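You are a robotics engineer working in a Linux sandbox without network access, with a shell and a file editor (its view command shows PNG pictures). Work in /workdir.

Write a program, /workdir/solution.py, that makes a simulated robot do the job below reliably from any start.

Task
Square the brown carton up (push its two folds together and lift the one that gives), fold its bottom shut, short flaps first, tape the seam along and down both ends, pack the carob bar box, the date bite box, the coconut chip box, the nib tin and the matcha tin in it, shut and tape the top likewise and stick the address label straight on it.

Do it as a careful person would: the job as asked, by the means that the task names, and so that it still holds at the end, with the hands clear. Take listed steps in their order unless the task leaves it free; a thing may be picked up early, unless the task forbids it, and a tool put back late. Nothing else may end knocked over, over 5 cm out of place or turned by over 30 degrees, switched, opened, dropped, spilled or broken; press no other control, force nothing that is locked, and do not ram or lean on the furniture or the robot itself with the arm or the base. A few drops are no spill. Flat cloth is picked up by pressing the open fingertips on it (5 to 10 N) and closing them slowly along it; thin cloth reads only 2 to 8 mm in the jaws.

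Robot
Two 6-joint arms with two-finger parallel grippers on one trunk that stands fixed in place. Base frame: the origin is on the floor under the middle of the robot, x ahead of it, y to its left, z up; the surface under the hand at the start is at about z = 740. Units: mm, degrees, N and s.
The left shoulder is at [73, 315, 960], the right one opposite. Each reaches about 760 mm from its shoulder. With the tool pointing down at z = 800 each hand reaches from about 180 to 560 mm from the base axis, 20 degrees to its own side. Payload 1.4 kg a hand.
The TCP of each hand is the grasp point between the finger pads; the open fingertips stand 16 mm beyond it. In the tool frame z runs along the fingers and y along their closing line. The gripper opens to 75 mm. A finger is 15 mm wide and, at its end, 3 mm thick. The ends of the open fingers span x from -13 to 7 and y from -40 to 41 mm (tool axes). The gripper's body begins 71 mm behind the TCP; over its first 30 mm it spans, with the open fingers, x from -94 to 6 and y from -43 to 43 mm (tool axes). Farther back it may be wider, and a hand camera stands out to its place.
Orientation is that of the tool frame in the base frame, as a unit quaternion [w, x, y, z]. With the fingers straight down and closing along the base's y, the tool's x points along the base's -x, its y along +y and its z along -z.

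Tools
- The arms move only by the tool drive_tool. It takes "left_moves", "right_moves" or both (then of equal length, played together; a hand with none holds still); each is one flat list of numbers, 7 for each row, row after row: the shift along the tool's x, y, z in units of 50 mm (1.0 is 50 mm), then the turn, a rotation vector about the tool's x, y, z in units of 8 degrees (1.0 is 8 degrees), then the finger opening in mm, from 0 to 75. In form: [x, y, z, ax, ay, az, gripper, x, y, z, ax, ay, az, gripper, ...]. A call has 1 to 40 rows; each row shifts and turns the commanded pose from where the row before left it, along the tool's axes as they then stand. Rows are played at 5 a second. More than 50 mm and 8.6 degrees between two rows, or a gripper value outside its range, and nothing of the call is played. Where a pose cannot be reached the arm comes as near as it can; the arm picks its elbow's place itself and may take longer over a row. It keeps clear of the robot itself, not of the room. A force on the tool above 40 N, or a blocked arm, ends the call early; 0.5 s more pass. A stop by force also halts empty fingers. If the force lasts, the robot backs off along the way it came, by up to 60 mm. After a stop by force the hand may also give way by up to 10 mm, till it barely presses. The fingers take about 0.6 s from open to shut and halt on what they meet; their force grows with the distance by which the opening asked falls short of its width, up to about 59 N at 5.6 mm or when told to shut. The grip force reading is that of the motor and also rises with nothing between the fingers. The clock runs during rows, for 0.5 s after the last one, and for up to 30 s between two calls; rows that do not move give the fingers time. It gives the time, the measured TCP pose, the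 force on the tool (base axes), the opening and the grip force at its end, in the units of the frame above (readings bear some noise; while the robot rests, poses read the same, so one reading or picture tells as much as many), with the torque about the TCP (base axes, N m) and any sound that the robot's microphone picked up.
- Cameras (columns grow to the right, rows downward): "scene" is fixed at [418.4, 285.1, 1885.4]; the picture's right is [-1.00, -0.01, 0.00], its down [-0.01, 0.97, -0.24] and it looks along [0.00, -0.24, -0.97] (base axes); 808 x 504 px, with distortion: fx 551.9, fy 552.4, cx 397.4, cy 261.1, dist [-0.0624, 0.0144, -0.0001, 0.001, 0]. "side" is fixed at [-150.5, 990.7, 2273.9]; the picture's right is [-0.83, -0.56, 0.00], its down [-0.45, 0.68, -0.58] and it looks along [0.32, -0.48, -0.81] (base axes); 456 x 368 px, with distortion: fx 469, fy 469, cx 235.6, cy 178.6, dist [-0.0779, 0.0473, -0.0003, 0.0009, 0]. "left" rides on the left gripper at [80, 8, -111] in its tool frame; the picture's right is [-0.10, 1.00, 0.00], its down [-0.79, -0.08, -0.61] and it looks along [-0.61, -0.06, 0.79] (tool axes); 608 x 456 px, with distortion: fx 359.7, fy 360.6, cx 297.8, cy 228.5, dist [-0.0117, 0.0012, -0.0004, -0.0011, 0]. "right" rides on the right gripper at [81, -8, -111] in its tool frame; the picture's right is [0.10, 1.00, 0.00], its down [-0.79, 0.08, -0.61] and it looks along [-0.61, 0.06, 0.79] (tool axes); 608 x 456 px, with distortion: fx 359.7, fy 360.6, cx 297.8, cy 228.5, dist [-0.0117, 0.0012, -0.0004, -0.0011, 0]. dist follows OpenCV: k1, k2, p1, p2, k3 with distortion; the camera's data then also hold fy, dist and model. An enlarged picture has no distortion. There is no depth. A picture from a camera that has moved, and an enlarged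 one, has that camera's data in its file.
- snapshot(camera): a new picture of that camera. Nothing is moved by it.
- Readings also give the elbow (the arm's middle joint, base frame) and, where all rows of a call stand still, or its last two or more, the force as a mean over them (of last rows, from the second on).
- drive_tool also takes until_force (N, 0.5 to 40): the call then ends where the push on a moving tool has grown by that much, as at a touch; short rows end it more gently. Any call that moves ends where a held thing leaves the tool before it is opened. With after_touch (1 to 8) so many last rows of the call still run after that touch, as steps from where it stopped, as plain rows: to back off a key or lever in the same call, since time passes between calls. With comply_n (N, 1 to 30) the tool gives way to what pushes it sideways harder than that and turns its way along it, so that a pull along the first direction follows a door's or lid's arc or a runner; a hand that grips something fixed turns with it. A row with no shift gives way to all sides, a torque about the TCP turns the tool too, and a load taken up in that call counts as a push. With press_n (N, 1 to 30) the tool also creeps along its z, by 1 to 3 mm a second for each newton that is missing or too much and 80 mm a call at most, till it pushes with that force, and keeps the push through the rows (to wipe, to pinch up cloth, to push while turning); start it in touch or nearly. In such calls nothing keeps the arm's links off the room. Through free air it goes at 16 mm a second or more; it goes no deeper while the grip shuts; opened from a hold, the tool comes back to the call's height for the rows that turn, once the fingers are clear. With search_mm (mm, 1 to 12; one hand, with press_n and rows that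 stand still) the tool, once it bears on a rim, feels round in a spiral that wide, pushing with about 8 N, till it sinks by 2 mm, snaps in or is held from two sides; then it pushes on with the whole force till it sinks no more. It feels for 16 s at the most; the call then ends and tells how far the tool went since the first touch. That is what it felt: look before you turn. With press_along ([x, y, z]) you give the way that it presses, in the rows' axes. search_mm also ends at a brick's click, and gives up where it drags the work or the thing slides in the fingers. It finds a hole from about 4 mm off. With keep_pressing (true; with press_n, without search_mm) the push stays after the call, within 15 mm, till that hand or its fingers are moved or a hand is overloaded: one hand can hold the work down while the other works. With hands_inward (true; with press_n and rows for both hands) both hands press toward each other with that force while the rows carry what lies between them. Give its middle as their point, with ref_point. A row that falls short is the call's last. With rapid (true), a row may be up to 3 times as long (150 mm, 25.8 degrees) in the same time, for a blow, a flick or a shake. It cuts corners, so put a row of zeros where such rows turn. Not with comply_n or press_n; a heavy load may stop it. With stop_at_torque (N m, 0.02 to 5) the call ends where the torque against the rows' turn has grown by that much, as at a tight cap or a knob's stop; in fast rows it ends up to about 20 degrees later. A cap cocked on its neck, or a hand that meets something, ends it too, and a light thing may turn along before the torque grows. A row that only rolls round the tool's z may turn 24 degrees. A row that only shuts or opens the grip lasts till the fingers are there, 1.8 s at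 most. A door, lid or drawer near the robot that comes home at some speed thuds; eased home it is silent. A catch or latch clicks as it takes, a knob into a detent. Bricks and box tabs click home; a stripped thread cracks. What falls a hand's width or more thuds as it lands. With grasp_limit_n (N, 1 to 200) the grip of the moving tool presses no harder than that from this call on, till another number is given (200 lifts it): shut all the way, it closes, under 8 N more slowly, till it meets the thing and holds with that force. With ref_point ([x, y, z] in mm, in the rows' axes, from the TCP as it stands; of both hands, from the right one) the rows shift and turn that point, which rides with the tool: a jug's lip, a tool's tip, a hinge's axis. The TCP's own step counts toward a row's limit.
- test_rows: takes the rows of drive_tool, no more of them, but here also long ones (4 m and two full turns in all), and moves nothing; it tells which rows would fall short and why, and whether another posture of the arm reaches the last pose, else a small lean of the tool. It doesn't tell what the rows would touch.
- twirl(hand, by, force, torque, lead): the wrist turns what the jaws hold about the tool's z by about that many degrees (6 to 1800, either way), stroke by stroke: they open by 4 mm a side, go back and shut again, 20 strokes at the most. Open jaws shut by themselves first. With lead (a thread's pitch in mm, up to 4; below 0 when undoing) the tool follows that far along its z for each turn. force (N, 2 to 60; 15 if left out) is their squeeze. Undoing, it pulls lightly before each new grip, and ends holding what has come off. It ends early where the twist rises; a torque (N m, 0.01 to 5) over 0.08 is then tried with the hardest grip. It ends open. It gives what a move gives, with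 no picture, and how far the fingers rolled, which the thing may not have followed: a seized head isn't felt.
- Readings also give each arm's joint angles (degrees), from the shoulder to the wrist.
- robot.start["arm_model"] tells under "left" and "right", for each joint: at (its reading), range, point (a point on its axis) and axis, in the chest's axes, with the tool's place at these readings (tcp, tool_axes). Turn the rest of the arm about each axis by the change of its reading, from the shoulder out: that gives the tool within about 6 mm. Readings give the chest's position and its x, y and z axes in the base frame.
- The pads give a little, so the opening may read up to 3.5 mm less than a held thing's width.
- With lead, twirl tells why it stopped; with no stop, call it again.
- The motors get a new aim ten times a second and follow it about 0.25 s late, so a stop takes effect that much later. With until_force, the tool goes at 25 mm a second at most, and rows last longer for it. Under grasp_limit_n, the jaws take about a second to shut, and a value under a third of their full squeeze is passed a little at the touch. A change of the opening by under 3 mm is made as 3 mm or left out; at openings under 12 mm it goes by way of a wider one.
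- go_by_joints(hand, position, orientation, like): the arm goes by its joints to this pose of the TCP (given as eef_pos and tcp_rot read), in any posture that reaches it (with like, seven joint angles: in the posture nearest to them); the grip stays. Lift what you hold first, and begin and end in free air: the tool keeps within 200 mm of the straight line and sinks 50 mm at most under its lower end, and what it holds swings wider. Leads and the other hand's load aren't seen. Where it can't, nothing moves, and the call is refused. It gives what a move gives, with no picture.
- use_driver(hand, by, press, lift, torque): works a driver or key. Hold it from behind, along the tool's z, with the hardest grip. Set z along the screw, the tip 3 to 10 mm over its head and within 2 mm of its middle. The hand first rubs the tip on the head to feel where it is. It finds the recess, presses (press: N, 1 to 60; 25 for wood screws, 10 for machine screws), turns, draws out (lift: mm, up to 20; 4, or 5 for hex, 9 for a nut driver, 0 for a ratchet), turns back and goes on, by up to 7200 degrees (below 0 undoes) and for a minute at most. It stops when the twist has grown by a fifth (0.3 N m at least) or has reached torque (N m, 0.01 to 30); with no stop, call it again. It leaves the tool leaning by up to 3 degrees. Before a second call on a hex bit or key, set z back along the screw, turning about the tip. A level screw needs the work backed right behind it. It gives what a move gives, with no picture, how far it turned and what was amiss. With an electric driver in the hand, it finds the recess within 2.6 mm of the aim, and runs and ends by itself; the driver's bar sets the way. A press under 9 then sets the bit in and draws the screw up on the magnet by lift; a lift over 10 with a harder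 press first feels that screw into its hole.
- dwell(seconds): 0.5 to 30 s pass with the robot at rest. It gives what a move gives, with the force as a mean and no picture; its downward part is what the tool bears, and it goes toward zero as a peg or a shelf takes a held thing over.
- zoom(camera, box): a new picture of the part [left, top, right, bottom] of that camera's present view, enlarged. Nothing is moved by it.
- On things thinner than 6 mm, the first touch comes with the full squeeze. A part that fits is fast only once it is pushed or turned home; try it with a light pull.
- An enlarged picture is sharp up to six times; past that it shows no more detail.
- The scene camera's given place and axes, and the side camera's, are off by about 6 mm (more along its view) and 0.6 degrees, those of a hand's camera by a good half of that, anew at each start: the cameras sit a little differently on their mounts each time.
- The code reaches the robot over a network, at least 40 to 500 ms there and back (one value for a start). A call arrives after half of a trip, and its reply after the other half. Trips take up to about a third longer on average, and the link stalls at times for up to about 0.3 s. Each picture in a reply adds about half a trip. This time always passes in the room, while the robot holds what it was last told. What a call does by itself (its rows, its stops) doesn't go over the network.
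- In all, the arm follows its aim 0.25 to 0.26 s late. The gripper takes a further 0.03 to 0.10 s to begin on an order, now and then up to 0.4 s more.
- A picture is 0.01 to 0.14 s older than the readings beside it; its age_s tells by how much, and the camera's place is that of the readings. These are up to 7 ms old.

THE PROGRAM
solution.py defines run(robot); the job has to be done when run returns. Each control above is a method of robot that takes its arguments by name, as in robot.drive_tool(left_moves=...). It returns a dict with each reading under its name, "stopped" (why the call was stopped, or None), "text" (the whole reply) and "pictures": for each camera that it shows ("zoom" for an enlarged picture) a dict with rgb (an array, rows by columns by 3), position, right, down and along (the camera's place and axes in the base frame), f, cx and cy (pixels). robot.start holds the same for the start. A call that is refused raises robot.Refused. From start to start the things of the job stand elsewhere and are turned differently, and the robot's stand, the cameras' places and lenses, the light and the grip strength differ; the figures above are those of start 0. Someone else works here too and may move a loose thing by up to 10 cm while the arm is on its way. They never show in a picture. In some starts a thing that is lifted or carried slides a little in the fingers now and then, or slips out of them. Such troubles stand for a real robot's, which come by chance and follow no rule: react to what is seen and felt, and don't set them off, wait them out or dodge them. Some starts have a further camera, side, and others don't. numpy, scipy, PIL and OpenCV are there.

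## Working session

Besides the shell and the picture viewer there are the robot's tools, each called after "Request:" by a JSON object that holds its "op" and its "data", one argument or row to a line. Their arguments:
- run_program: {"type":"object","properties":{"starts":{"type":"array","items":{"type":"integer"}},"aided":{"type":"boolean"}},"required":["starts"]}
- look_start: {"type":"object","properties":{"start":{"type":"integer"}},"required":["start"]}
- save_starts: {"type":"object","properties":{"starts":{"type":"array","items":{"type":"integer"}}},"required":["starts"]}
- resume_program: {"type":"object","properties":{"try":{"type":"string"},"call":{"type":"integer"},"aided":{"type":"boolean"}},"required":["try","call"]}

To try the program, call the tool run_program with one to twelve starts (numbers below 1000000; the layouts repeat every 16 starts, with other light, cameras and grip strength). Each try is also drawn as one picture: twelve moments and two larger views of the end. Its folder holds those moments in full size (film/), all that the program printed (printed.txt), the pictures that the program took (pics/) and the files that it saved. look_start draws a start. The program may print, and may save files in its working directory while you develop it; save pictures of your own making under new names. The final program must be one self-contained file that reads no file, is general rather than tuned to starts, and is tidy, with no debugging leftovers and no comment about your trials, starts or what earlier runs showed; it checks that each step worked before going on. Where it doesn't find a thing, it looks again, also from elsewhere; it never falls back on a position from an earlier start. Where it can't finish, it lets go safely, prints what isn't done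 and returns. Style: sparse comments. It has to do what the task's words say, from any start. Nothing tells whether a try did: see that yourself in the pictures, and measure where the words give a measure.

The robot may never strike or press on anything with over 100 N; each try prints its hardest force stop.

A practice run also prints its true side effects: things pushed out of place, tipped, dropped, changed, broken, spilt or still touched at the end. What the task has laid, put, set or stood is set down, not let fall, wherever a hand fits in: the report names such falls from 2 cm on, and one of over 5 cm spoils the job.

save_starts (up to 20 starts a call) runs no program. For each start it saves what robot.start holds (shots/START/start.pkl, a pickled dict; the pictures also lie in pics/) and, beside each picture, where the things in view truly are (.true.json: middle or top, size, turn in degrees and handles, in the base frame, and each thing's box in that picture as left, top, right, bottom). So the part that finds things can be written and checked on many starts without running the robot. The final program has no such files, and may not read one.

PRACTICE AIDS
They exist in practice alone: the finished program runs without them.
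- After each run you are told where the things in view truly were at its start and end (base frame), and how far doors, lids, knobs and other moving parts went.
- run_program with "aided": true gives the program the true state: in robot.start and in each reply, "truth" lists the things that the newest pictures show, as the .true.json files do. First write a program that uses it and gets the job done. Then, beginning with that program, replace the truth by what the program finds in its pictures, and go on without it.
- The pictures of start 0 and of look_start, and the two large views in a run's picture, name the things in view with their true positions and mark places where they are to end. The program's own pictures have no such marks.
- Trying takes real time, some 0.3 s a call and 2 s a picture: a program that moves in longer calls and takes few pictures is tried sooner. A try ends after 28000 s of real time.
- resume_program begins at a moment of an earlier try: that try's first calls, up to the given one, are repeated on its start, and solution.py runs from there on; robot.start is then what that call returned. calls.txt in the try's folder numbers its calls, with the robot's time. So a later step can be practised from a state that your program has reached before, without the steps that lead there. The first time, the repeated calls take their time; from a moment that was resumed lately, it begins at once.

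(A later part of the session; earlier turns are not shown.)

```bash
cd /workdir && sed -n 420,801p src/d_steps.py
```

```text
        arms.go("right", self.at_gun(self.gun, spot, attitude, 0), speed=8)
        self.shut_on("right", "handle", 17, 27)
        arms.untrim("right")
        arms.go("right", self.at_gun(self.gun, spot, attitude, 24), speed=6, push=3.5 * UP)

    def lay_gun(self, place, spot, attitude):
        arms = self.arms
        arms.go("right", self.at_gun(place, spot, attitude, 24), speed=10, spin=5)
        arms.settle("right", times=2)
        arms.go("right", self.at_gun(place, spot, attitude, 0), speed=5, push=FREE["right"], ramp=9)
        arms.fingers("right", 60)
        arms.untrim("right")
        arms.go("right", self.at_gun(place, spot, attitude, 120), hold=0)
        arms.park("right")
        self.gun = self.eyes.gun(place)

    def turn_gun(self, goal):
        if self.attempt(self.grasp_gun, TURN_GRIP, TURN_HAND) and not self.attempt(self.lay_gun, goal, TURN_GRIP, TURN_HAND):
            self.gun = self.eyes.gun(goal, 100)

    def handy(self):
        """The gun turned about its roll just so far that the hand can take it the way that taping needs."""
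        roll = self.gun.at(*ROLL)
        for turn in sorted(range(-176, 181, 4), key=abs):
            goal = Place(*(roll - rz(self.gun.yaw + turn) @ ROLL)[:2], self.gun.yaw + turn)
            twist = ik("right", *self.at_gun(goal, TAPE_GRIP, TAPE_HAND, 0)[:2])[0][5]
            if 0 < twist < (107 if turn else 113):
                return goal
        raise Trouble("the tape gun lies out of reach")

    def take_gun(self):
        for _ in range(7):
            self.see_gun()
            goal = self.handy()
            if goal.yaw != self.gun.yaw:
                self.turn_gun(goal)
            elif self.attempt(self.lift_gun):
                return
        raise Trouble("the tape gun could not be picked up")

    def lift_gun(self):
        self.grasp_gun(TAPE_GRIP, TAPE_HAND, 0.7)
        self.arms.go("right", self.at_gun(self.gun, TAPE_GRIP, TAPE_HAND, 140), hold=0)

    def hold_shut(self):
        """Presses both long flaps down, one finger on each, beyond the middle of the seam."""
        arms, A = self.arms, along_seam(25)
        arms.go("left", self.box.tip(0, 57, self.top + 95, A, 70), by_joints=True, hold=0)
        arms.go("left", self.box.tip(0, 57, self.top + 55, A), speed=15)
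        arms.settle("left")
        for up, share, opening in ((35, 0, 70), (22, 0.25, 62), (10, 0.5, 56), (0, 0.8, 54), (0, 1, 54)):
            arms.go("left", self.box.tip(0, 57, self.top + up, A, opening), speed=8, hold=1, ramp=2, push=-HOLD * share * UP)
            arms.trim("left", [UP], 0.5)
        self.note("shut", self.box.local(arms.tip("left")) - self.top * UP)

    def hold_aside(self):
        arms, A = self.arms, along_seam(20, 22)
        arms.untrim("left")
        arms.shift("left", self.box.axes @ V(0, 25, 25), speed=6, hold=0, push=FREE["left"])
        arms.go("left", self.box.tip(60, 60, self.top + 25, A, 0), self.box.tip(57, 15, self.top + 20, A), speed=10)
        arms.settle("left")
        arms.go("left", self.box.tip(57, 15, self.top - 2, A), speed=6, hold=0)
        arms.go("left", push=-HOLD * UP, ramp=4, hold=3)

    def with_gun(self, y, z, tilt):
        """Pose of the hand that has the gun's roller over the seam, z above the carton's top."""
        A = self.box.axes @ np.array([[0, 0, -1], [0, -1, 0], [-1, 0, 0]]) @ rz(-tilt)
        return self.box.at(0, y, self.top + z) + A @ (TAPE_GRIP - ROLLER), A @ TAPE_HAND, None

    def roller_at(self):
        p, R = self.arms.pose("right")
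        return (self.box.local(p + R @ TAPE_HAND.T @ (ROLLER - TAPE_GRIP)) - self.top * UP)[1:]

    def roll(self, *points, force=(0, 0), contact=None, gain=0.5, **options):
        """Takes the roller through (y, z, tilt) with a force along y and z; gives the y and z that it reached."""
        arms, box = self.arms, self.box
        path = [self.with_gun(*point) for point in points]
        lever, push = box.at(0, points[-1][0], self.top + points[-1][1]) - path[-1][0], box.axes @ V(0, *force)
        brace = -HOLD * UP - np.clip(force[0], -5, 6) * box.axes[:, 1]
        arms.move(right=path, push={"right": np.r_[push + 4 * UP, np.cross(lever / 1000, push)], "left": brace}, **options)
        if gain:
            arms.trim("right", [box.axes[:, contact]] if contact else [], gain, lever)
        self.note("roll", points[-1], force, "->", self.roller_at(), arms.width("right"), " ".join(arms.sounds))
        return self.roller_at()

    def run_tape(self):
        arms, roll = self.arms, self.roll
        del arms.sounds[:]
        arms.go("right", self.with_gun(-150, 30, 10), by_joints=True, hold=0, push=4 * UP)
        roll((-150, -10, 10), speed=15, gain=0.8)
        roll((-145, -45, 10), speed=10, gain=0.8)
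        roll((-136, -67, 10), speed=6)
        loose = arms.offset["right"]
        y, z = roll((-122, -67, 10), force=(3, 0), contact=1, speed=4, hold=3)
        roll((y, -67, 10), force=(8, 0), contact=1)
        for height in (-50, -33, -17):
            y, z = roll((y - 3, height, 10), force=(7.5, 0), contact=1, speed=4)
        wall, arms.offset["right"] = y - 4, loose
        for height in range(-9, 46, 6):
            y, z = roll((wall + np.clip(height + 5, 0, 10), height, 10), force=(1.5, 0), gain=0, speed=3)
            if y > wall + 10 and z > -5:
                break
        else:
            raise Trouble("the roller did not get over the near edge")
        y, top = roll((max(y, wall + 22), z + 2, 10), force=(1, 0), gain=0, speed=3, hold=0)
        y, top = roll((y + 8, 7, 10), force=(2, -7), contact=2, speed=3)
        for along, tilt in ((wall + 62, 6), (wall + 96, 0)):
            y, top = roll((along, top, tilt), force=(1, -7), contact=2, speed=6, spin=3)
        self.hold_aside()
        for along, tilt in ((-5, -10), (20, -22), (45, -35), (75, -50), (wall + 226, -57)):
            y, top = roll((along, top, tilt), force=(0, -7), contact=2, speed=6, spin=3)
        for along in wall + np.arange(233, 280, 6):
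            y, z = roll((along, top - 2, -57), force=(0, -4), gain=0, speed=3)
            if z < top - 9:
                break
        else:
            raise Trouble("the roller did not get over the far edge")
        y, z = roll((y - 2, top - 28, -57), force=(-3, -1), contact=1, speed=3)
        for depth in (34, 54, 74):
            y, z = roll((y + 3, top - depth, -57), force=(-7.5, 0), contact=1, speed=4)
        del arms.sounds[:]
        for tilt in (-50, -43, -36, -29, -22):
            roll((y + 4, top - 74, tilt), force=(-5, 0), gain=0, spin=3, hold=1)
            if "snap" in arms.sounds:
                break
        else:
            raise Trouble("the tape did not tear off")
        roll((y + 30, top - 66, tilt), (y + 30, top - 40, -25), gain=0, speed=12, hold=0)

    def holds_gun(self):
        return self.arms.grip["right"] == 0 and 17 < self.arms.width("right") < 27

    def leave_seam(self):
        """Takes the left hand off the carton and the gun, from wherever it is, back to its place."""
        arms, box = self.arms, self.box
        arms.untrim()
        if np.linalg.norm(arms.tip("left") - box.at(0, 0, self.top)) < 150:
            arms.shift("left", box.axes @ V(15, 0, 25), speed=6, hold=0, push=FREE["left"])
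            arms.shift("left", box.axes @ V(40, 20, 30), hold=0)
        if not self.holds_gun():
            raise Trouble("the tape gun slipped out")
        y, z = self.roller_at()
        if z < 50 and abs(y) < 180:
            away = np.sign(y) * max(abs(y), 150) if z < 10 else y
            arms.shift("right", box.axes @ V(0, away - y, max(0, min(10, z))), speed=8, hold=0, push=4 * UP)
            arms.shift("right", (70 - z) * UP, speed=12, hold=0)
        if y > -100:
            arms.go("right", self.with_gun(0, 85, -10), hold=0)
        arms.go("right", self.at_gun(self.gun, TAPE_GRIP, TAPE_HAND, 150), by_joints=True, hold=0, push=4 * UP)
        arms.park("left")
        self.lay_gun(self.gun, TAPE_GRIP, TAPE_HAND)

    def tape_seam(self):
        try:
            self.hold_shut()
            self.run_tape()
            return True
        except Trouble as trouble:
            self.note("FAILED", "run_tape", str(trouble)[:90])
            return False
        finally:
            self.attempt(self.leave_seam)

    def tape(self):
        for _ in range(3):
            self.place(self.tape_at, 25, 8)
            self.take_gun()
            taped = self.tape_seam() and self.eyes.taped(self.box, self.top)
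            if taped:
                self.box = taped
                return
            self.see_box()
        raise Trouble("the tape did not hold")

    def clamped(self, place, y, z, gap=-2):
        return {h: place.tip(s * (78.5 + gap), y, z, CLAMP_HAND[h], 0) for h, s in SIDE.items()}

    def clamp(self, y, z, force):
        """Holds the carton between the fingertips of both hands, on its long walls."""
        arms, box = self.arms, self.box
        arms.move(**both(self.clamped(box, y, z + 130, 50)), by_joints=True, hold=0)
        arms.move(**both(self.clamped(box, y, z + 15, 30)), speed=20, hold=0)
        arms.move(**both(self.clamped(box, y, z, 14)), speed=8)
        arms.settle(*SIDE, times=2)
        arms.move(**both(self.clamped(box, y, z)), speed=4, hold=0)
        arms.move(push={h: -s * force * box.axes[:, 0] for h, s in SIDE.items()}, ramp=4, hold=4)

    def unclamp(self, place, y, z):
        arms = self.arms
        arms.move(**both(self.clamped(place, y, z, 3)), push=FREE, ramp=4, hold=3)
        arms.untrim()
        arms.move(**both(self.clamped(place, y, z + 5, 28), self.clamped(place, y, z + 130, 50)), speed=15, hold=0)
        arms.park()

    def turn_over(self):
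        """Lifts the carton off centre, so that it swings round, and sets it down on its taped end."""
        arms, box = self.arms, self.box
        self.clamp(45, 88, 13)
        for y, z in ((55, 120), (80, 160), (110, 185), (130, 204), (125, 186), (90, 180), (45, 162), (10, 133), (-12, 98)):
            arms.move(**both(self.clamped(box, y, z)), speed=8, hold=1)
            for h in SIDE:
                arms.trim(h, [box.axes[:, 0]], 0.4)
        self.unclamp(box, -12, 98)
        self.top = SHORT
        self.see_box(box.moved(y=28), [0] * 4)

    def above(self, name, z, opening=None):
        """The left hand's waypoint over a good. It leans away from the robot's stand and, high up, stays within reach."""
        good = self.goods[name]
        lean = np.clip((280 - good.origin[0]) / 4.5, 0, 15) * np.cos(rad(good.yaw))
        p, R, _ = good.tip(lean * max(z - 45, 0) / 60, 0, z, along_seam(STOW[name][3], lean) if z < 200 else along_seam(14))
        return self.drawn_in(p, R, opening) if z > 100 else (p, R, opening)

    def drawn_in(self, p, R, opening=None):
        way = (shoulder("left") - p) * V(1, 1, 0)
        return next(((p + k * way, R, opening) for k in np.linspace(0, 0.4, 21) if ik("left", p + k * way, R)[1] > 3), (p, R, opening))

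    def pick(self, name):
        arms, width = self.arms, GOODS[name][0][0]
        arms.go("left", self.above(name, 130, min(75, width + 20)), by_joints=True, hold=0)
        for _ in range(4):
            arms.go("left", self.above(name, 70), speed=15)
            arms.settle("left")
            before = self.goods[name]
            good = self.eyes.below("left", lambda view, guess, r: see_good(view, name, guess, r), before, 0.3)
            self.goods[name] = good
            if good.near(before, 7, 6):
                break
        arms.go("left", self.above(name, 21), speed=9)
        arms.settle("left")
        self.shut_on("left", name, width - 5, width + 6, 11)
        arms.untrim("left")
        arms.go("left", self.above(name, 70), speed=8, hold=0)
        arms.go("left", self.above(name, 215), speed=20, hold=0)

    def stow(self, name):
        arms, box = self.arms, self.box
        x, y, z, _, pitch = STOW[name]
        lean = -13 * np.sign(x)

        def inside(k, up, opening=None):
            return box.tip(k * x, y + (1 - k) * (-26 - y) * 0.5, up, along_seam(pitch, k * lean), opening)

        arms.go("left", box.tip(0, -26, 215, along_seam(14)), by_joints=True, speed=20, spin=4)
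        arms.settle("left")
        arms.go("left", inside(0.4, 135), inside(0.8, 105), speed=10, spin=4, hold=0)
        arms.go("left", inside(1, z + 48), speed=8, spin=4)
        arms.settle("left")
        arms.go("left", inside(1, z + 12), speed=6)
        self.note("stow", box.local(arms.tip("left")), arms.width("left"))
        if arms.width("left") < 30 or box.local(arms.tip("left"))[2] > z + 36:
            raise Trouble(f"the {name} did not go in")
        arms.fingers("left", arms.width("left") + 11)
        arms.untrim("left")
        arms.go("left", inside(1, z + 55), inside(0.7, 115), inside(0.3, 150), box.tip(0, -26, 205, along_seam(14)),
                speed=12, hold=0)

    def put_back(self, name):
        arms = self.arms
        arms.untrim("left")
        arms.go("left", self.drawn_in(V(*arms.pose("left")[0][:2], TABLE + 230), arms.aim["left"][1]), speed=12, hold=0)
        arms.go("left", self.above(name, 215), self.above(name, 70), speed=20, hold=0)
        arms.go("left", self.above(name, 21), speed=6)
        arms.fingers("left", 75)

    def carry(self, name):
        try:
            self.pick(name)
            self.stow(name)
            self.arms.park("left")
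        except Trouble:
            if self.arms.grip["left"] == 0 and abs(self.arms.width("left") - GOODS[name][0][0]) < 5:
                self.put_back(name)
            raise

    def pack(self):
        for name in GOODS:
            for _ in range(5):
                self.place(self.fold_at, 22, 7)
                self.goods[name] = self.eyes.good(name, self.goods[name])
                if np.all(np.abs(self.box.local(self.goods[name].origin)[:2]) < (75, 110)) or self.attempt(self.carry, name):
                    break
                self.see_box()
            else:
                raise Trouble(f"the {name} could not be packed")
        self.see_box()

    def peel_label(self):
        """Pinches the end that overhangs the feeder and peels the label off."""
        arms, label, A = self.arms, self.label, LABEL_HAND
        while ik("right", *label.tip(-42, 0, 77, A)[:2])[0][5] < -105:
            A = A @ rz(2)
        arms.go("right", label.tip(-130, 0, 170, A, 36), by_joints=True, hold=0)
        arms.go("right", label.tip(-85, 0, 92, A), speed=15)
        arms.settle("right", times=2)
        if not self.eyes.below("right", see_label, label, 0.2).near(label, 30, 20):
            raise Trouble("the label is not where it was")
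        arms.go("right", label.tip(-42, 0, 77, A), speed=8)
        arms.settle("right", times=2)
        arms.fingers("right", 0, hold=5, grasp_limit_n=200)
        arms.go("right", label.tip(-42, 0, 140, A), speed=5, hold=0)
        arms.go("right", label.tip(-80, 0, 215, A), speed=10)
        arms.untrim("right")
        arms.go("right", self.with_label(44, 50), by_joints=True, speed=20)
        if not self.eyes.label_gone(label):
            raise Trouble("the label stayed on the feeder")

    def take_label(self):
        for _ in range(4):
            self.label = self.eyes.label(self.label)
            if self.attempt(self.peel_label):
                return
        raise Trouble("the label would not come off the feeder")

    def with_label(self, angle, up):
        """Waypoint of the hand that holds the label by one end, at this angle above its other end on the carton."""
        return self.box.tip(LABEL_X, -57 + 98 * np.cos(rad(angle)), self.top + 98 * np.sin(rad(angle)) + up, rz(-90) @ LABEL_HAND)

    def lay_label(self):
        """Lets the hanging end touch first and draws the label down flat behind it."""
        arms, arc, place, A = self.arms, self.with_label, self.box.moved(x=LABEL_X), rz(-90) @ LABEL_HAND
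        arms.go("right", arc(44, 28), speed=8)
        arms.settle("right", times=2)
        for angle in (44, 32, 20, 10, 4):
            arms.go("right", arc(angle, 4), speed=5)
            arms.trim("right", gain=0.5)
        arms.go("right", arc(4, 8)[:2] + (10,), hold=4)
        arms.go("right", place.tip(0, 62, self.top + 16, A), speed=3, hold=0)
        arms.untrim()
        arms.go("right", place.tip(0, 100, self.top + 25, A), place.tip(0, 100, self.top + 70, A), speed=8, hold=0)
        arms.park("right")

    def press_label(self):
        arms, place, A = self.arms, self.box.moved(x=LABEL_X), along_seam(20)
        arms.go("left", place.tip(0, 0, self.top + 70, A, 54), by_joints=True, hold=0)
        arms.go("left", place.tip(0, 0, self.top + 25, A), speed=15)
        arms.settle("left")
        for opening in (54, 16):
            dabs = [place.tip(0, y, self.top + z, A, opening) for y in (0, -22, -44, 22, 44) for z in (20, -20, -20, 20)]
            arms.go("left", *dabs, speed=14)
        arms.go("left", place.tip(0, 44, self.top + 70, A), hold=0)
        arms.park("left")

    def stick_label(self):
        self.take_label()
        self.lay_label()
        self.press_label()
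        self.box = self.eyes.taped(self.box, self.top) or self.box
        label = self.eyes.label(self.box.moved(x=LABEL_X, yaw=90), 40, self.top)
        self.note("label", self.box.local(label.origin), wrap(label.yaw - self.box.yaw - 90, 180))
        if abs(wrap(label.yaw - self.box.yaw - 90, 180)) > 6:
            raise Trouble("the label is askew")

    def gun_back(self):
        for _ in range(4):
            self.see_gun()
            if self.gun.near(self.gun_home, 18, 10):
                return
            self.turn_gun(self.gun_home)
        raise Trouble("the tape gun would not go back")

    def give_up(self):
        with suppress(Trouble):
            self.withdraw()
        if self.gun:
            with suppress(Trouble):
                self.gun_back()


def run(robot):
    job = Job(robot)
    steps = [("look the table over", job.survey), ("square the carton", job.square), ("stand it bottom up", job.stand),
             ("fold the bottom", job.fold_flaps), ("tape the bottom", job.tape), ("turn it over", job.turn_over),
             ("pack it", job.pack), ("fold the top", job.fold_flaps), ("tape the top", job.tape),
             ("put the tape gun back", job.gun_back), ("stick the label on straight", job.stick_label)]
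    for i, (_, step) in enumerate(steps):
        try:
            step()
        except Trouble as trouble:
            print(f"Stopped, because {trouble}. Not done: {', '.join(name for name, _ in steps[i:])}.")
            return job.give_up()
    print("The carton is packed, taped and labelled.")
```

```bash
cd /workdir && cat src/a_geometry.py src/b_arms.py
```

```text
"""Squares up the brown carton, tapes its bottom, packs it, tapes its top and labels it."""
import re
from contextlib import suppress

import cv2
import numpy as np
from scipy import ndimage
from scipy.optimize import least_squares, minimize
from scipy.spatial.transform import Rotation

rad, deg = np.radians, np.degrees
TABLE = 740.0
UP = np.array([0.0, 0.0, 1.0])
DOWN = np.diag([-1.0, 1.0, -1.0])
SIDE = {"left": 1, "right": -1}
LOW = np.array([-148, -88, 17, -88, 2, -118.0])
HIGH = np.array([173, 118, 175, 88, 178, 118.0])
STIFFNESS = np.array([78, 80, 80, 28, 11, 10.0])  # N m per radian


class Trouble(Exception):
    """A step did not have its effect."""


def V(*a):
    return np.array(a, float)


def unit(v):
    return np.asarray(v, float) / np.linalg.norm(v)


def rx(a):
    c, s = np.cos(rad(a)), np.sin(rad(a))
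    return np.array([[1, 0, 0], [0, c, -s], [0, s, c]])


def ry(a):
    c, s = np.cos(rad(a)), np.sin(rad(a))
    return np.array([[c, 0, s], [0, 1, 0], [-s, 0, c]])


def rz(a):
    c, s = np.cos(rad(a)), np.sin(rad(a))
    return np.array([[c, -s, 0], [s, c, 0], [0, 0, 1]])


def rotvec(R):
    return deg(Rotation.from_matrix(R).as_rotvec())


def from_rotvec(v):
    return Rotation.from_rotvec(rad(v)).as_matrix()


def wrap(a, period=360.0):
    return (a + period / 2) % period - period / 2


def heading(v):
    return deg(np.arctan2(v[1], v[0]))


class Place:
    """A level frame on the table. A carton's seam runs along its y."""

    def __init__(self, x, y, yaw):
        self.origin, self.yaw, self.axes = V(x, y, TABLE), float(yaw), rz(yaw)

    def numbers(self):
        return V(*self.origin[:2], self.yaw)

    def at(self, x, y, z):
        return self.origin + self.axes @ V(x, y, z)

    def local(self, p):
        return (p - self.origin) @ self.axes

    def tip(self, x, y, z, attitude, grip=None):
        """Waypoint that puts the fingertips at a point of this frame."""
        R = self.axes @ attitude
        return self.at(x, y, z) - 16 * R[:, 2], R, grip

    def moved(self, x=0, y=0, yaw=0):
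        return Place(*self.at(x, y, 0)[:2], self.yaw + yaw)

    def towards(self, other, k):
        return Place(*(self.origin + k * (other.origin - self.origin))[:2], self.yaw + k * (other.yaw - self.yaw))

    def near(self, other, mm, degrees):
        return np.linalg.norm(self.origin - other.origin) < mm and abs(self.yaw - other.yaw) < degrees


def shoulder(hand):
    return V(60, 300 * SIDE[hand], 960)


def ik(hand, p, R):
    """Joint angles for a TCP pose and their least margin to a limit, in degrees."""
    s = SIDE[hand]
    w = p - R @ V(44, 0, 166.3) - shoulder(hand)
    yaw = heading(w)
    N = rz(-yaw) @ R @ DOWN
    lean = deg(np.arcsin(np.clip(-N[1, 2], -1, 1)))
    pitch = deg(np.arctan2(N[0, 2], N[2, 2]))
    roll = deg(np.arctan2(N[1, 0], N[1, 1]))
    r = np.hypot(w[0], w[1]) - 20 + 74 * np.sin(rad(pitch))
    h = w[2] + 74 * np.cos(rad(pitch))
    span = np.hypot(r, h)
    d = np.clip(span, 20, 516.2)
    q2 = deg(np.arctan2(r, h) - np.arccos((d * d + 264 ** 2 - 252.24 ** 2) / (2 * 264 * d)))
    q3 = deg(np.arccos((d * d - 264 ** 2 - 252.24 ** 2) / (2 * 264 * 252.24))) + 13.76
    q = V(-s * yaw, q2, q3, wrap(pitch + 180 - q2 - q3), 90 + s * lean, s * roll)
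    return q, min(np.min(q - LOW), np.min(HIGH - q), (512 - span) / 1.5)


def links(hand, q):
    """Shoulder, elbow, wrist pitch, wrist centre, TCP and tool axes for joint angles."""
    s = SIDE[hand]
    Z = rz(-s * q[0])
    a = shoulder(hand) + Z @ V(20, 0, 0)
    b = a + Z @ ry(q[1]) @ V(0, 0, 264)
    c = b + Z @ ry(q[1] + q[2] - 90) @ V(245, 0, 60)
    P = Z @ ry(q[1] + q[2] + q[3] - 180)
    w = c + P @ V(0, 0, -74)
    R = P @ rx(s * (q[4] - 90)) @ rz(s * q[5]) @ DOWN
    return a, b, c, w, w + R @ V(44, 0, 166.3), R


def jacobian(hand, q):
    """TCP shift (m) and turn for one radian of each joint."""
    p, R = links(hand, q)[4:]
    J = np.zeros((6, 6))
    for i in range(6):
        p1, R1 = links(hand, q + 0.01 * np.eye(6)[i])[4:]
        D = R1 @ R.T
        J[:, i] = np.r_[(p1 - p) / 1000, D[2, 1], D[0, 2], D[1, 0]] / rad(0.01)
    return J


def sag(hand, q):
    """Degrees by which the links give under their own weight, unseen by the readings."""
    a, b, c, w, p, R = links(hand, q)
    pitch, centre = rz(-SIDE[hand] * q[0])[:, 1], p + R @ V(-25, 0, -110)
    lean = SIDE[hand] * np.cross(pitch, (c - w) / 74)
    terms = ((pitch, centre - a + 1.5 * ((b + c) / 2 - a)), (pitch, centre - b + 0.75 * (c - b)), (pitch, centre - c), (lean, centre - w))
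    torque = [0.0098 * (axis[1] * lever[0] - axis[0] * lever[1]) for axis, lever in terms]
    return V(0, *torque, 0) * V(0, 0.08, 0.05, 0.6, 1.3, 0)


class Build:
    """How an arm departs from its readings: joint zeros, the base's shift and turn, the camera's shift and turn."""
    SPREAD = np.repeat([3, 3, 15, 2, 2.5, 0.3], 3)

    def __init__(self, hand, numbers=np.zeros(18)):
        self.hand, self.numbers, self.pivot = hand, numbers, shoulder(hand)
        self.zeros, self.shift, self.turn = numbers[:6], numbers[6:9], from_rotvec(numbers[9:12])
        self.camera_shift, self.camera_turn = numbers[12:15], from_rotvec(numbers[15:])

    def links(self, q):
        *points, R = links(self.hand, q + self.zeros + sag(self.hand, q))
        return *(self.pivot + self.shift + (points - self.pivot) @ self.turn.T), self.turn @ R

    def joints(self, p, R):
        q = ik(self.hand, self.pivot + (p - self.shift - self.pivot) @ self.turn, self.turn.T @ R)[0] - self.zeros
        return q - sag(self.hand, q)

    def camera(self, q, position, axes):
        """True place of the hand's camera from the place that is given."""
        (p0, R0), (p, R) = links(self.hand, q)[4:], self.links(q)[4:]
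        return p + R @ ((position - p0) @ R0 + self.camera_shift), R @ R0.T @ axes @ self.camera_turn


def margin(hand, waypoints):
    return min(ik(hand, *w[:2])[1] for w in waypoints)


STAY = (None, None, None)
FREE = {"left": V(0, 0, 0), "right": V(0, 0, 0)}


def both(*pairs, hands=SIDE):
    return {hand: [pair[hand] for pair in pairs] for hand in hands}


class Arms:
    """Drives the arms along waypoints (position, axes, opening), making up for their soft, sticky joints."""

    def __init__(self, robot):
        self.robot, self.now = robot, robot.start
        self.build = {h: Build(h) for h in SIDE}
        self.aim, self.sent = {h: self.pose(h) for h in SIDE}, {h: self.reading(h) for h in SIDE}
        self.grip = {h: float(np.clip(self.width(h), 0, 75)) for h in SIDE}
        self.sense, self.wrench, self.offset = ({h: np.zeros(6) for h in SIDE} for _ in range(3))
        self.sounds, self.rest = [], {h: (V(290, 350 * s, 1010), ry(-20) @ DOWN) for h, s in SIDE.items()}

    def call(self, control, **arguments):
        try:
            reply = getattr(self.robot, control)(**arguments)
        except self.robot.Refused as refusal:
            raise Trouble(f"{control} was refused: {refusal}")
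        if "left_eef_pos" in reply:
            self.now = reply
        for line in re.findall(r"heard: (.*)", reply["text"]):
            self.sounds += re.findall(r"[a-z]+", line)
        return reply

    def reading(self, hand):
        w, x, y, z = self.now[hand + "_tcp_rot"]
        return V(*self.now[hand + "_eef_pos"]), Rotation.from_quat([x, y, z, w]).as_matrix()

    def joints(self, hand):
        return ik(hand, *self.reading(hand))[0]

    def pose(self, hand):
        return self.build[hand].links(self.joints(hand))[4:]

    def tip(self, hand):
        p, R = self.pose(hand)
        return p + 16 * R[:, 2]

    def width(self, hand):
        return self.now[hand + "_gripper_width"]

    def dwell(self, seconds):
        self.call("dwell", seconds=seconds)

    def by_joints(self, hand, p, R):
        """Also makes sure that the robot's commanded pose is the one that later rows count from."""
        asked = links(hand, np.clip(self.build[hand].joints(p, R), LOW + 3, HIGH - 3))[4:]
        x, y, z, w = Rotation.from_matrix(asked[1]).as_quat().tolist()
        reply = self.call("go_by_joints", hand=hand, position=asked[0].tolist(), orientation=[w, x, y, z])
        for state in (self.sense, self.wrench, self.offset):
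            state[hand] = np.zeros(6)
        self.aim[hand], self.sent[hand] = (self.pose(hand), self.reading(hand)) if reply["stopped"] else ((p, R), asked)
        if reply["stopped"]:
            raise Trouble(reply["stopped"])

    def regain(self, hands):
        """Makes the commanded poses known again after a stop; hands that are too close together back off first."""
        for backed in (False, True):
            try:
                for h in hands:
                    self.by_joints(h, *self.pose(h))
                return
            except Trouble:
                if backed:
                    raise
                self.call("drive_tool", **{h + "_moves": [0, 0, -0.4, 0, 0, 0, self.grip[h]] * 5 for h in hands})

    def interpolate(self, paths, speed, spin, by_joints):
        poses, at, grip = [], dict(self.aim), dict(self.grip)
        for i in range(max(map(len, paths.values()))):
            goal, n = {}, 1
            for h, path in paths.items():
                p, R, opening = path[min(i, len(path) - 1)]
                goal[h] = (at[h][0] if p is None else p, at[h][1] if R is None else R)
                grip[h] = grip[h] if opening is None else opening
                way = np.linalg.norm(goal[h][0] - at[h][0]) / speed
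                n = max(n, int(np.ceil(max(way, np.linalg.norm(rotvec(at[h][1].T @ goal[h][1])) / spin) - 1e-6)))
            for k in np.arange(1, n + 1) / n:
                step = {}
                for h, (p, R) in goal.items():
                    p0, R0 = at[h]
                    if by_joints:
                        arch = V(0, -min(1, 7 * k, 7 * (1 - k)) * min(6, np.linalg.norm(p - p0) / 40), 0, 0, 0, 0)
                        step[h] = (*links(h, (1 - k) * ik(h, p0, R0)[0] + k * ik(h, p, R)[0] + arch)[4:], grip[h])
                    else:
                        step[h] = (p0 + k * (p - p0), R0 @ from_rotvec(k * rotvec(R0.T @ R)), grip[h])
                poses.append(step)
            at.update(goal)
        return poses

    def command(self, hand, q, sense, wrench):
        """The pose to ask for so that the arm stands at q and pushes with the wrench."""
        reach = np.linalg.norm((links(hand, q)[3] - shoulder(hand))[:2])
        friction = V(0.27, 0.95 + 0.003 * (reach - 330), 0.87, 0.72, 0.6, 0.55)
        give = deg(jacobian(hand, q).T @ wrench / STIFFNESS) if wrench.any() else 0
        return links(hand, np.clip(q + give + friction * sense + self.offset[hand], LOW + 3, HIGH - 3))[4:]

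    def move(self, left=None, right=None, speed=30, spin=6, hold=2, push=None, ramp=3, by_joints=False, again=True, **options):
        """Speed and spin are per row; push gives each hand a force or wrench, reached over ramp rows and kept."""
        paths = {h: path for h, path in (("left", left), ("right", right)) if path}
        push = push or {}
        paths.update({h: [STAY] for h in push if h not in paths})
        poses = self.interpolate(paths, speed, spin, by_joints)
        poses += poses[-1:] * hold
        for h in paths:
            if margin(h, [poses[-1][h]]) < -25:
                raise Trouble(f"the {h} hand cannot reach there")
        before, sent, rows = dict(self.wrench), dict(self.sent), []
        self.wrench.update({h: np.r_[w, np.zeros(6)][:6] for h, w in push.items()})
        joints, wanted = {h: self.build[h].joints(*self.aim[h]) for h in paths}, {h: self.wrench[h] for h in paths}
        for i, step in enumerate(poses):
            goal, n, k = {}, 1, min(1, (i + 1) / min(ramp, len(poses)))
            for h in paths:
                q = self.build[h].joints(*step[h][:2])
                self.sense[h], joints[h] = np.clip(self.sense[h] + (q - joints[h]) / 0.12, -1, 1), q
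                p, R = goal[h] = self.command(h, q, self.sense[h], (1 - k) * before[h] + k * self.wrench[h])
                n = max(n, int(np.linalg.norm(p - sent[h][0]) / 49) + 1,
                        int(np.linalg.norm(rotvec(sent[h][1].T @ R)) / 8.4) + 1)
            for rest in range(n, 0, -1):
                row = {"step": i}
                for h, (p, R) in goal.items():
                    shift, turn = (p - sent[h][0]) / rest, rotvec(sent[h][1].T @ R) / rest
                    row[h] = np.round(np.r_[sent[h][1].T @ shift / 50, turn / 8, step[h][2]], 7).tolist()
                    sent[h] = (sent[h][0] + shift, sent[h][1] @ from_rotvec(turn))
                rows.append(row)
        for i in range(0, len(rows), 40):
            part = rows[i:i + 40]
            reply = self.call("drive_tool", **{h + "_moves": sum((row[h] for row in part), []) for h in paths}, **options)
            self.grip.update({h: part[-1][h][6] for h in paths})
            stop = reply["stopped"]
            short = [float(x) for pair in re.findall(r"short by ([\d.]+) mm and ([\d.]+)", reply["text"]) for x in pair]
            if stop or short:
                self.regain(paths)
                if stop or max(short) > 22:
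                    raise Trouble(stop or "a pose was out of reach")
                if again:
                    rest = both(*poses[part[-1]["step"]:], hands=paths)
                    self.move(**rest, speed=speed, spin=spin, push=wanted, again=False, **options)
                return
        self.sent = sent
        self.aim.update({h: poses[-1][h][:2] for h in paths})

    def go(self, hand, *waypoints, push=None, **options):
        self.move(**{hand: list(waypoints) or [STAY]}, push=None if push is None else {hand: push}, **options)

    def shift(self, hand, by, **options):
        self.go(hand, (self.aim[hand][0] + by, None, None), **options)

    def fingers(self, hand, opening, hold=3, **options):
        self.go(hand, (None, None, opening), hold=hold, **options)

    def trim(self, hand, held=(), gain=0.7, lever=V(0, 0, 0)):
        """Offsets the joints against the pose error, except in the directions in which the lever's end is held."""
        (p, R), (p0, R0) = self.pose(hand), self.aim[hand]
        error = np.r_[(p0 - p) / 1000, rad(rotvec(R0 @ R.T))]
        for normal in held:
            error[:3] -= normal * (normal @ (error[:3] + np.cross(error[3:], lever / 1000)))
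        change = deg(np.linalg.solve(jacobian(hand, ik(hand, p0, R0)[0]), error))
        self.offset[hand] = np.clip(self.offset[hand] + gain * change, -8, 8)

    def settle(self, *hands, times=1):
        for _ in range(times):
            for h in hands:
                self.trim(h)
            self.move(**{h: [STAY] for h in hands}, hold=1)

    def untrim(self, *hands):
        for h in hands or SIDE:
            self.offset[h] = np.zeros(6)

    def park(self, *hands):
        """Takes hands that are in free air out of the cameras' way."""
        self.untrim(*hands)
        hands = hands or tuple(SIDE)
        self.move(**{h: [(*self.rest[h], None)] for h in hands},
                  speed=40, spin=8, hold=0, by_joints=True, push={h: FREE[h] for h in hands})
        for h in hands:
            self.by_joints(h, *self.aim[h])
```

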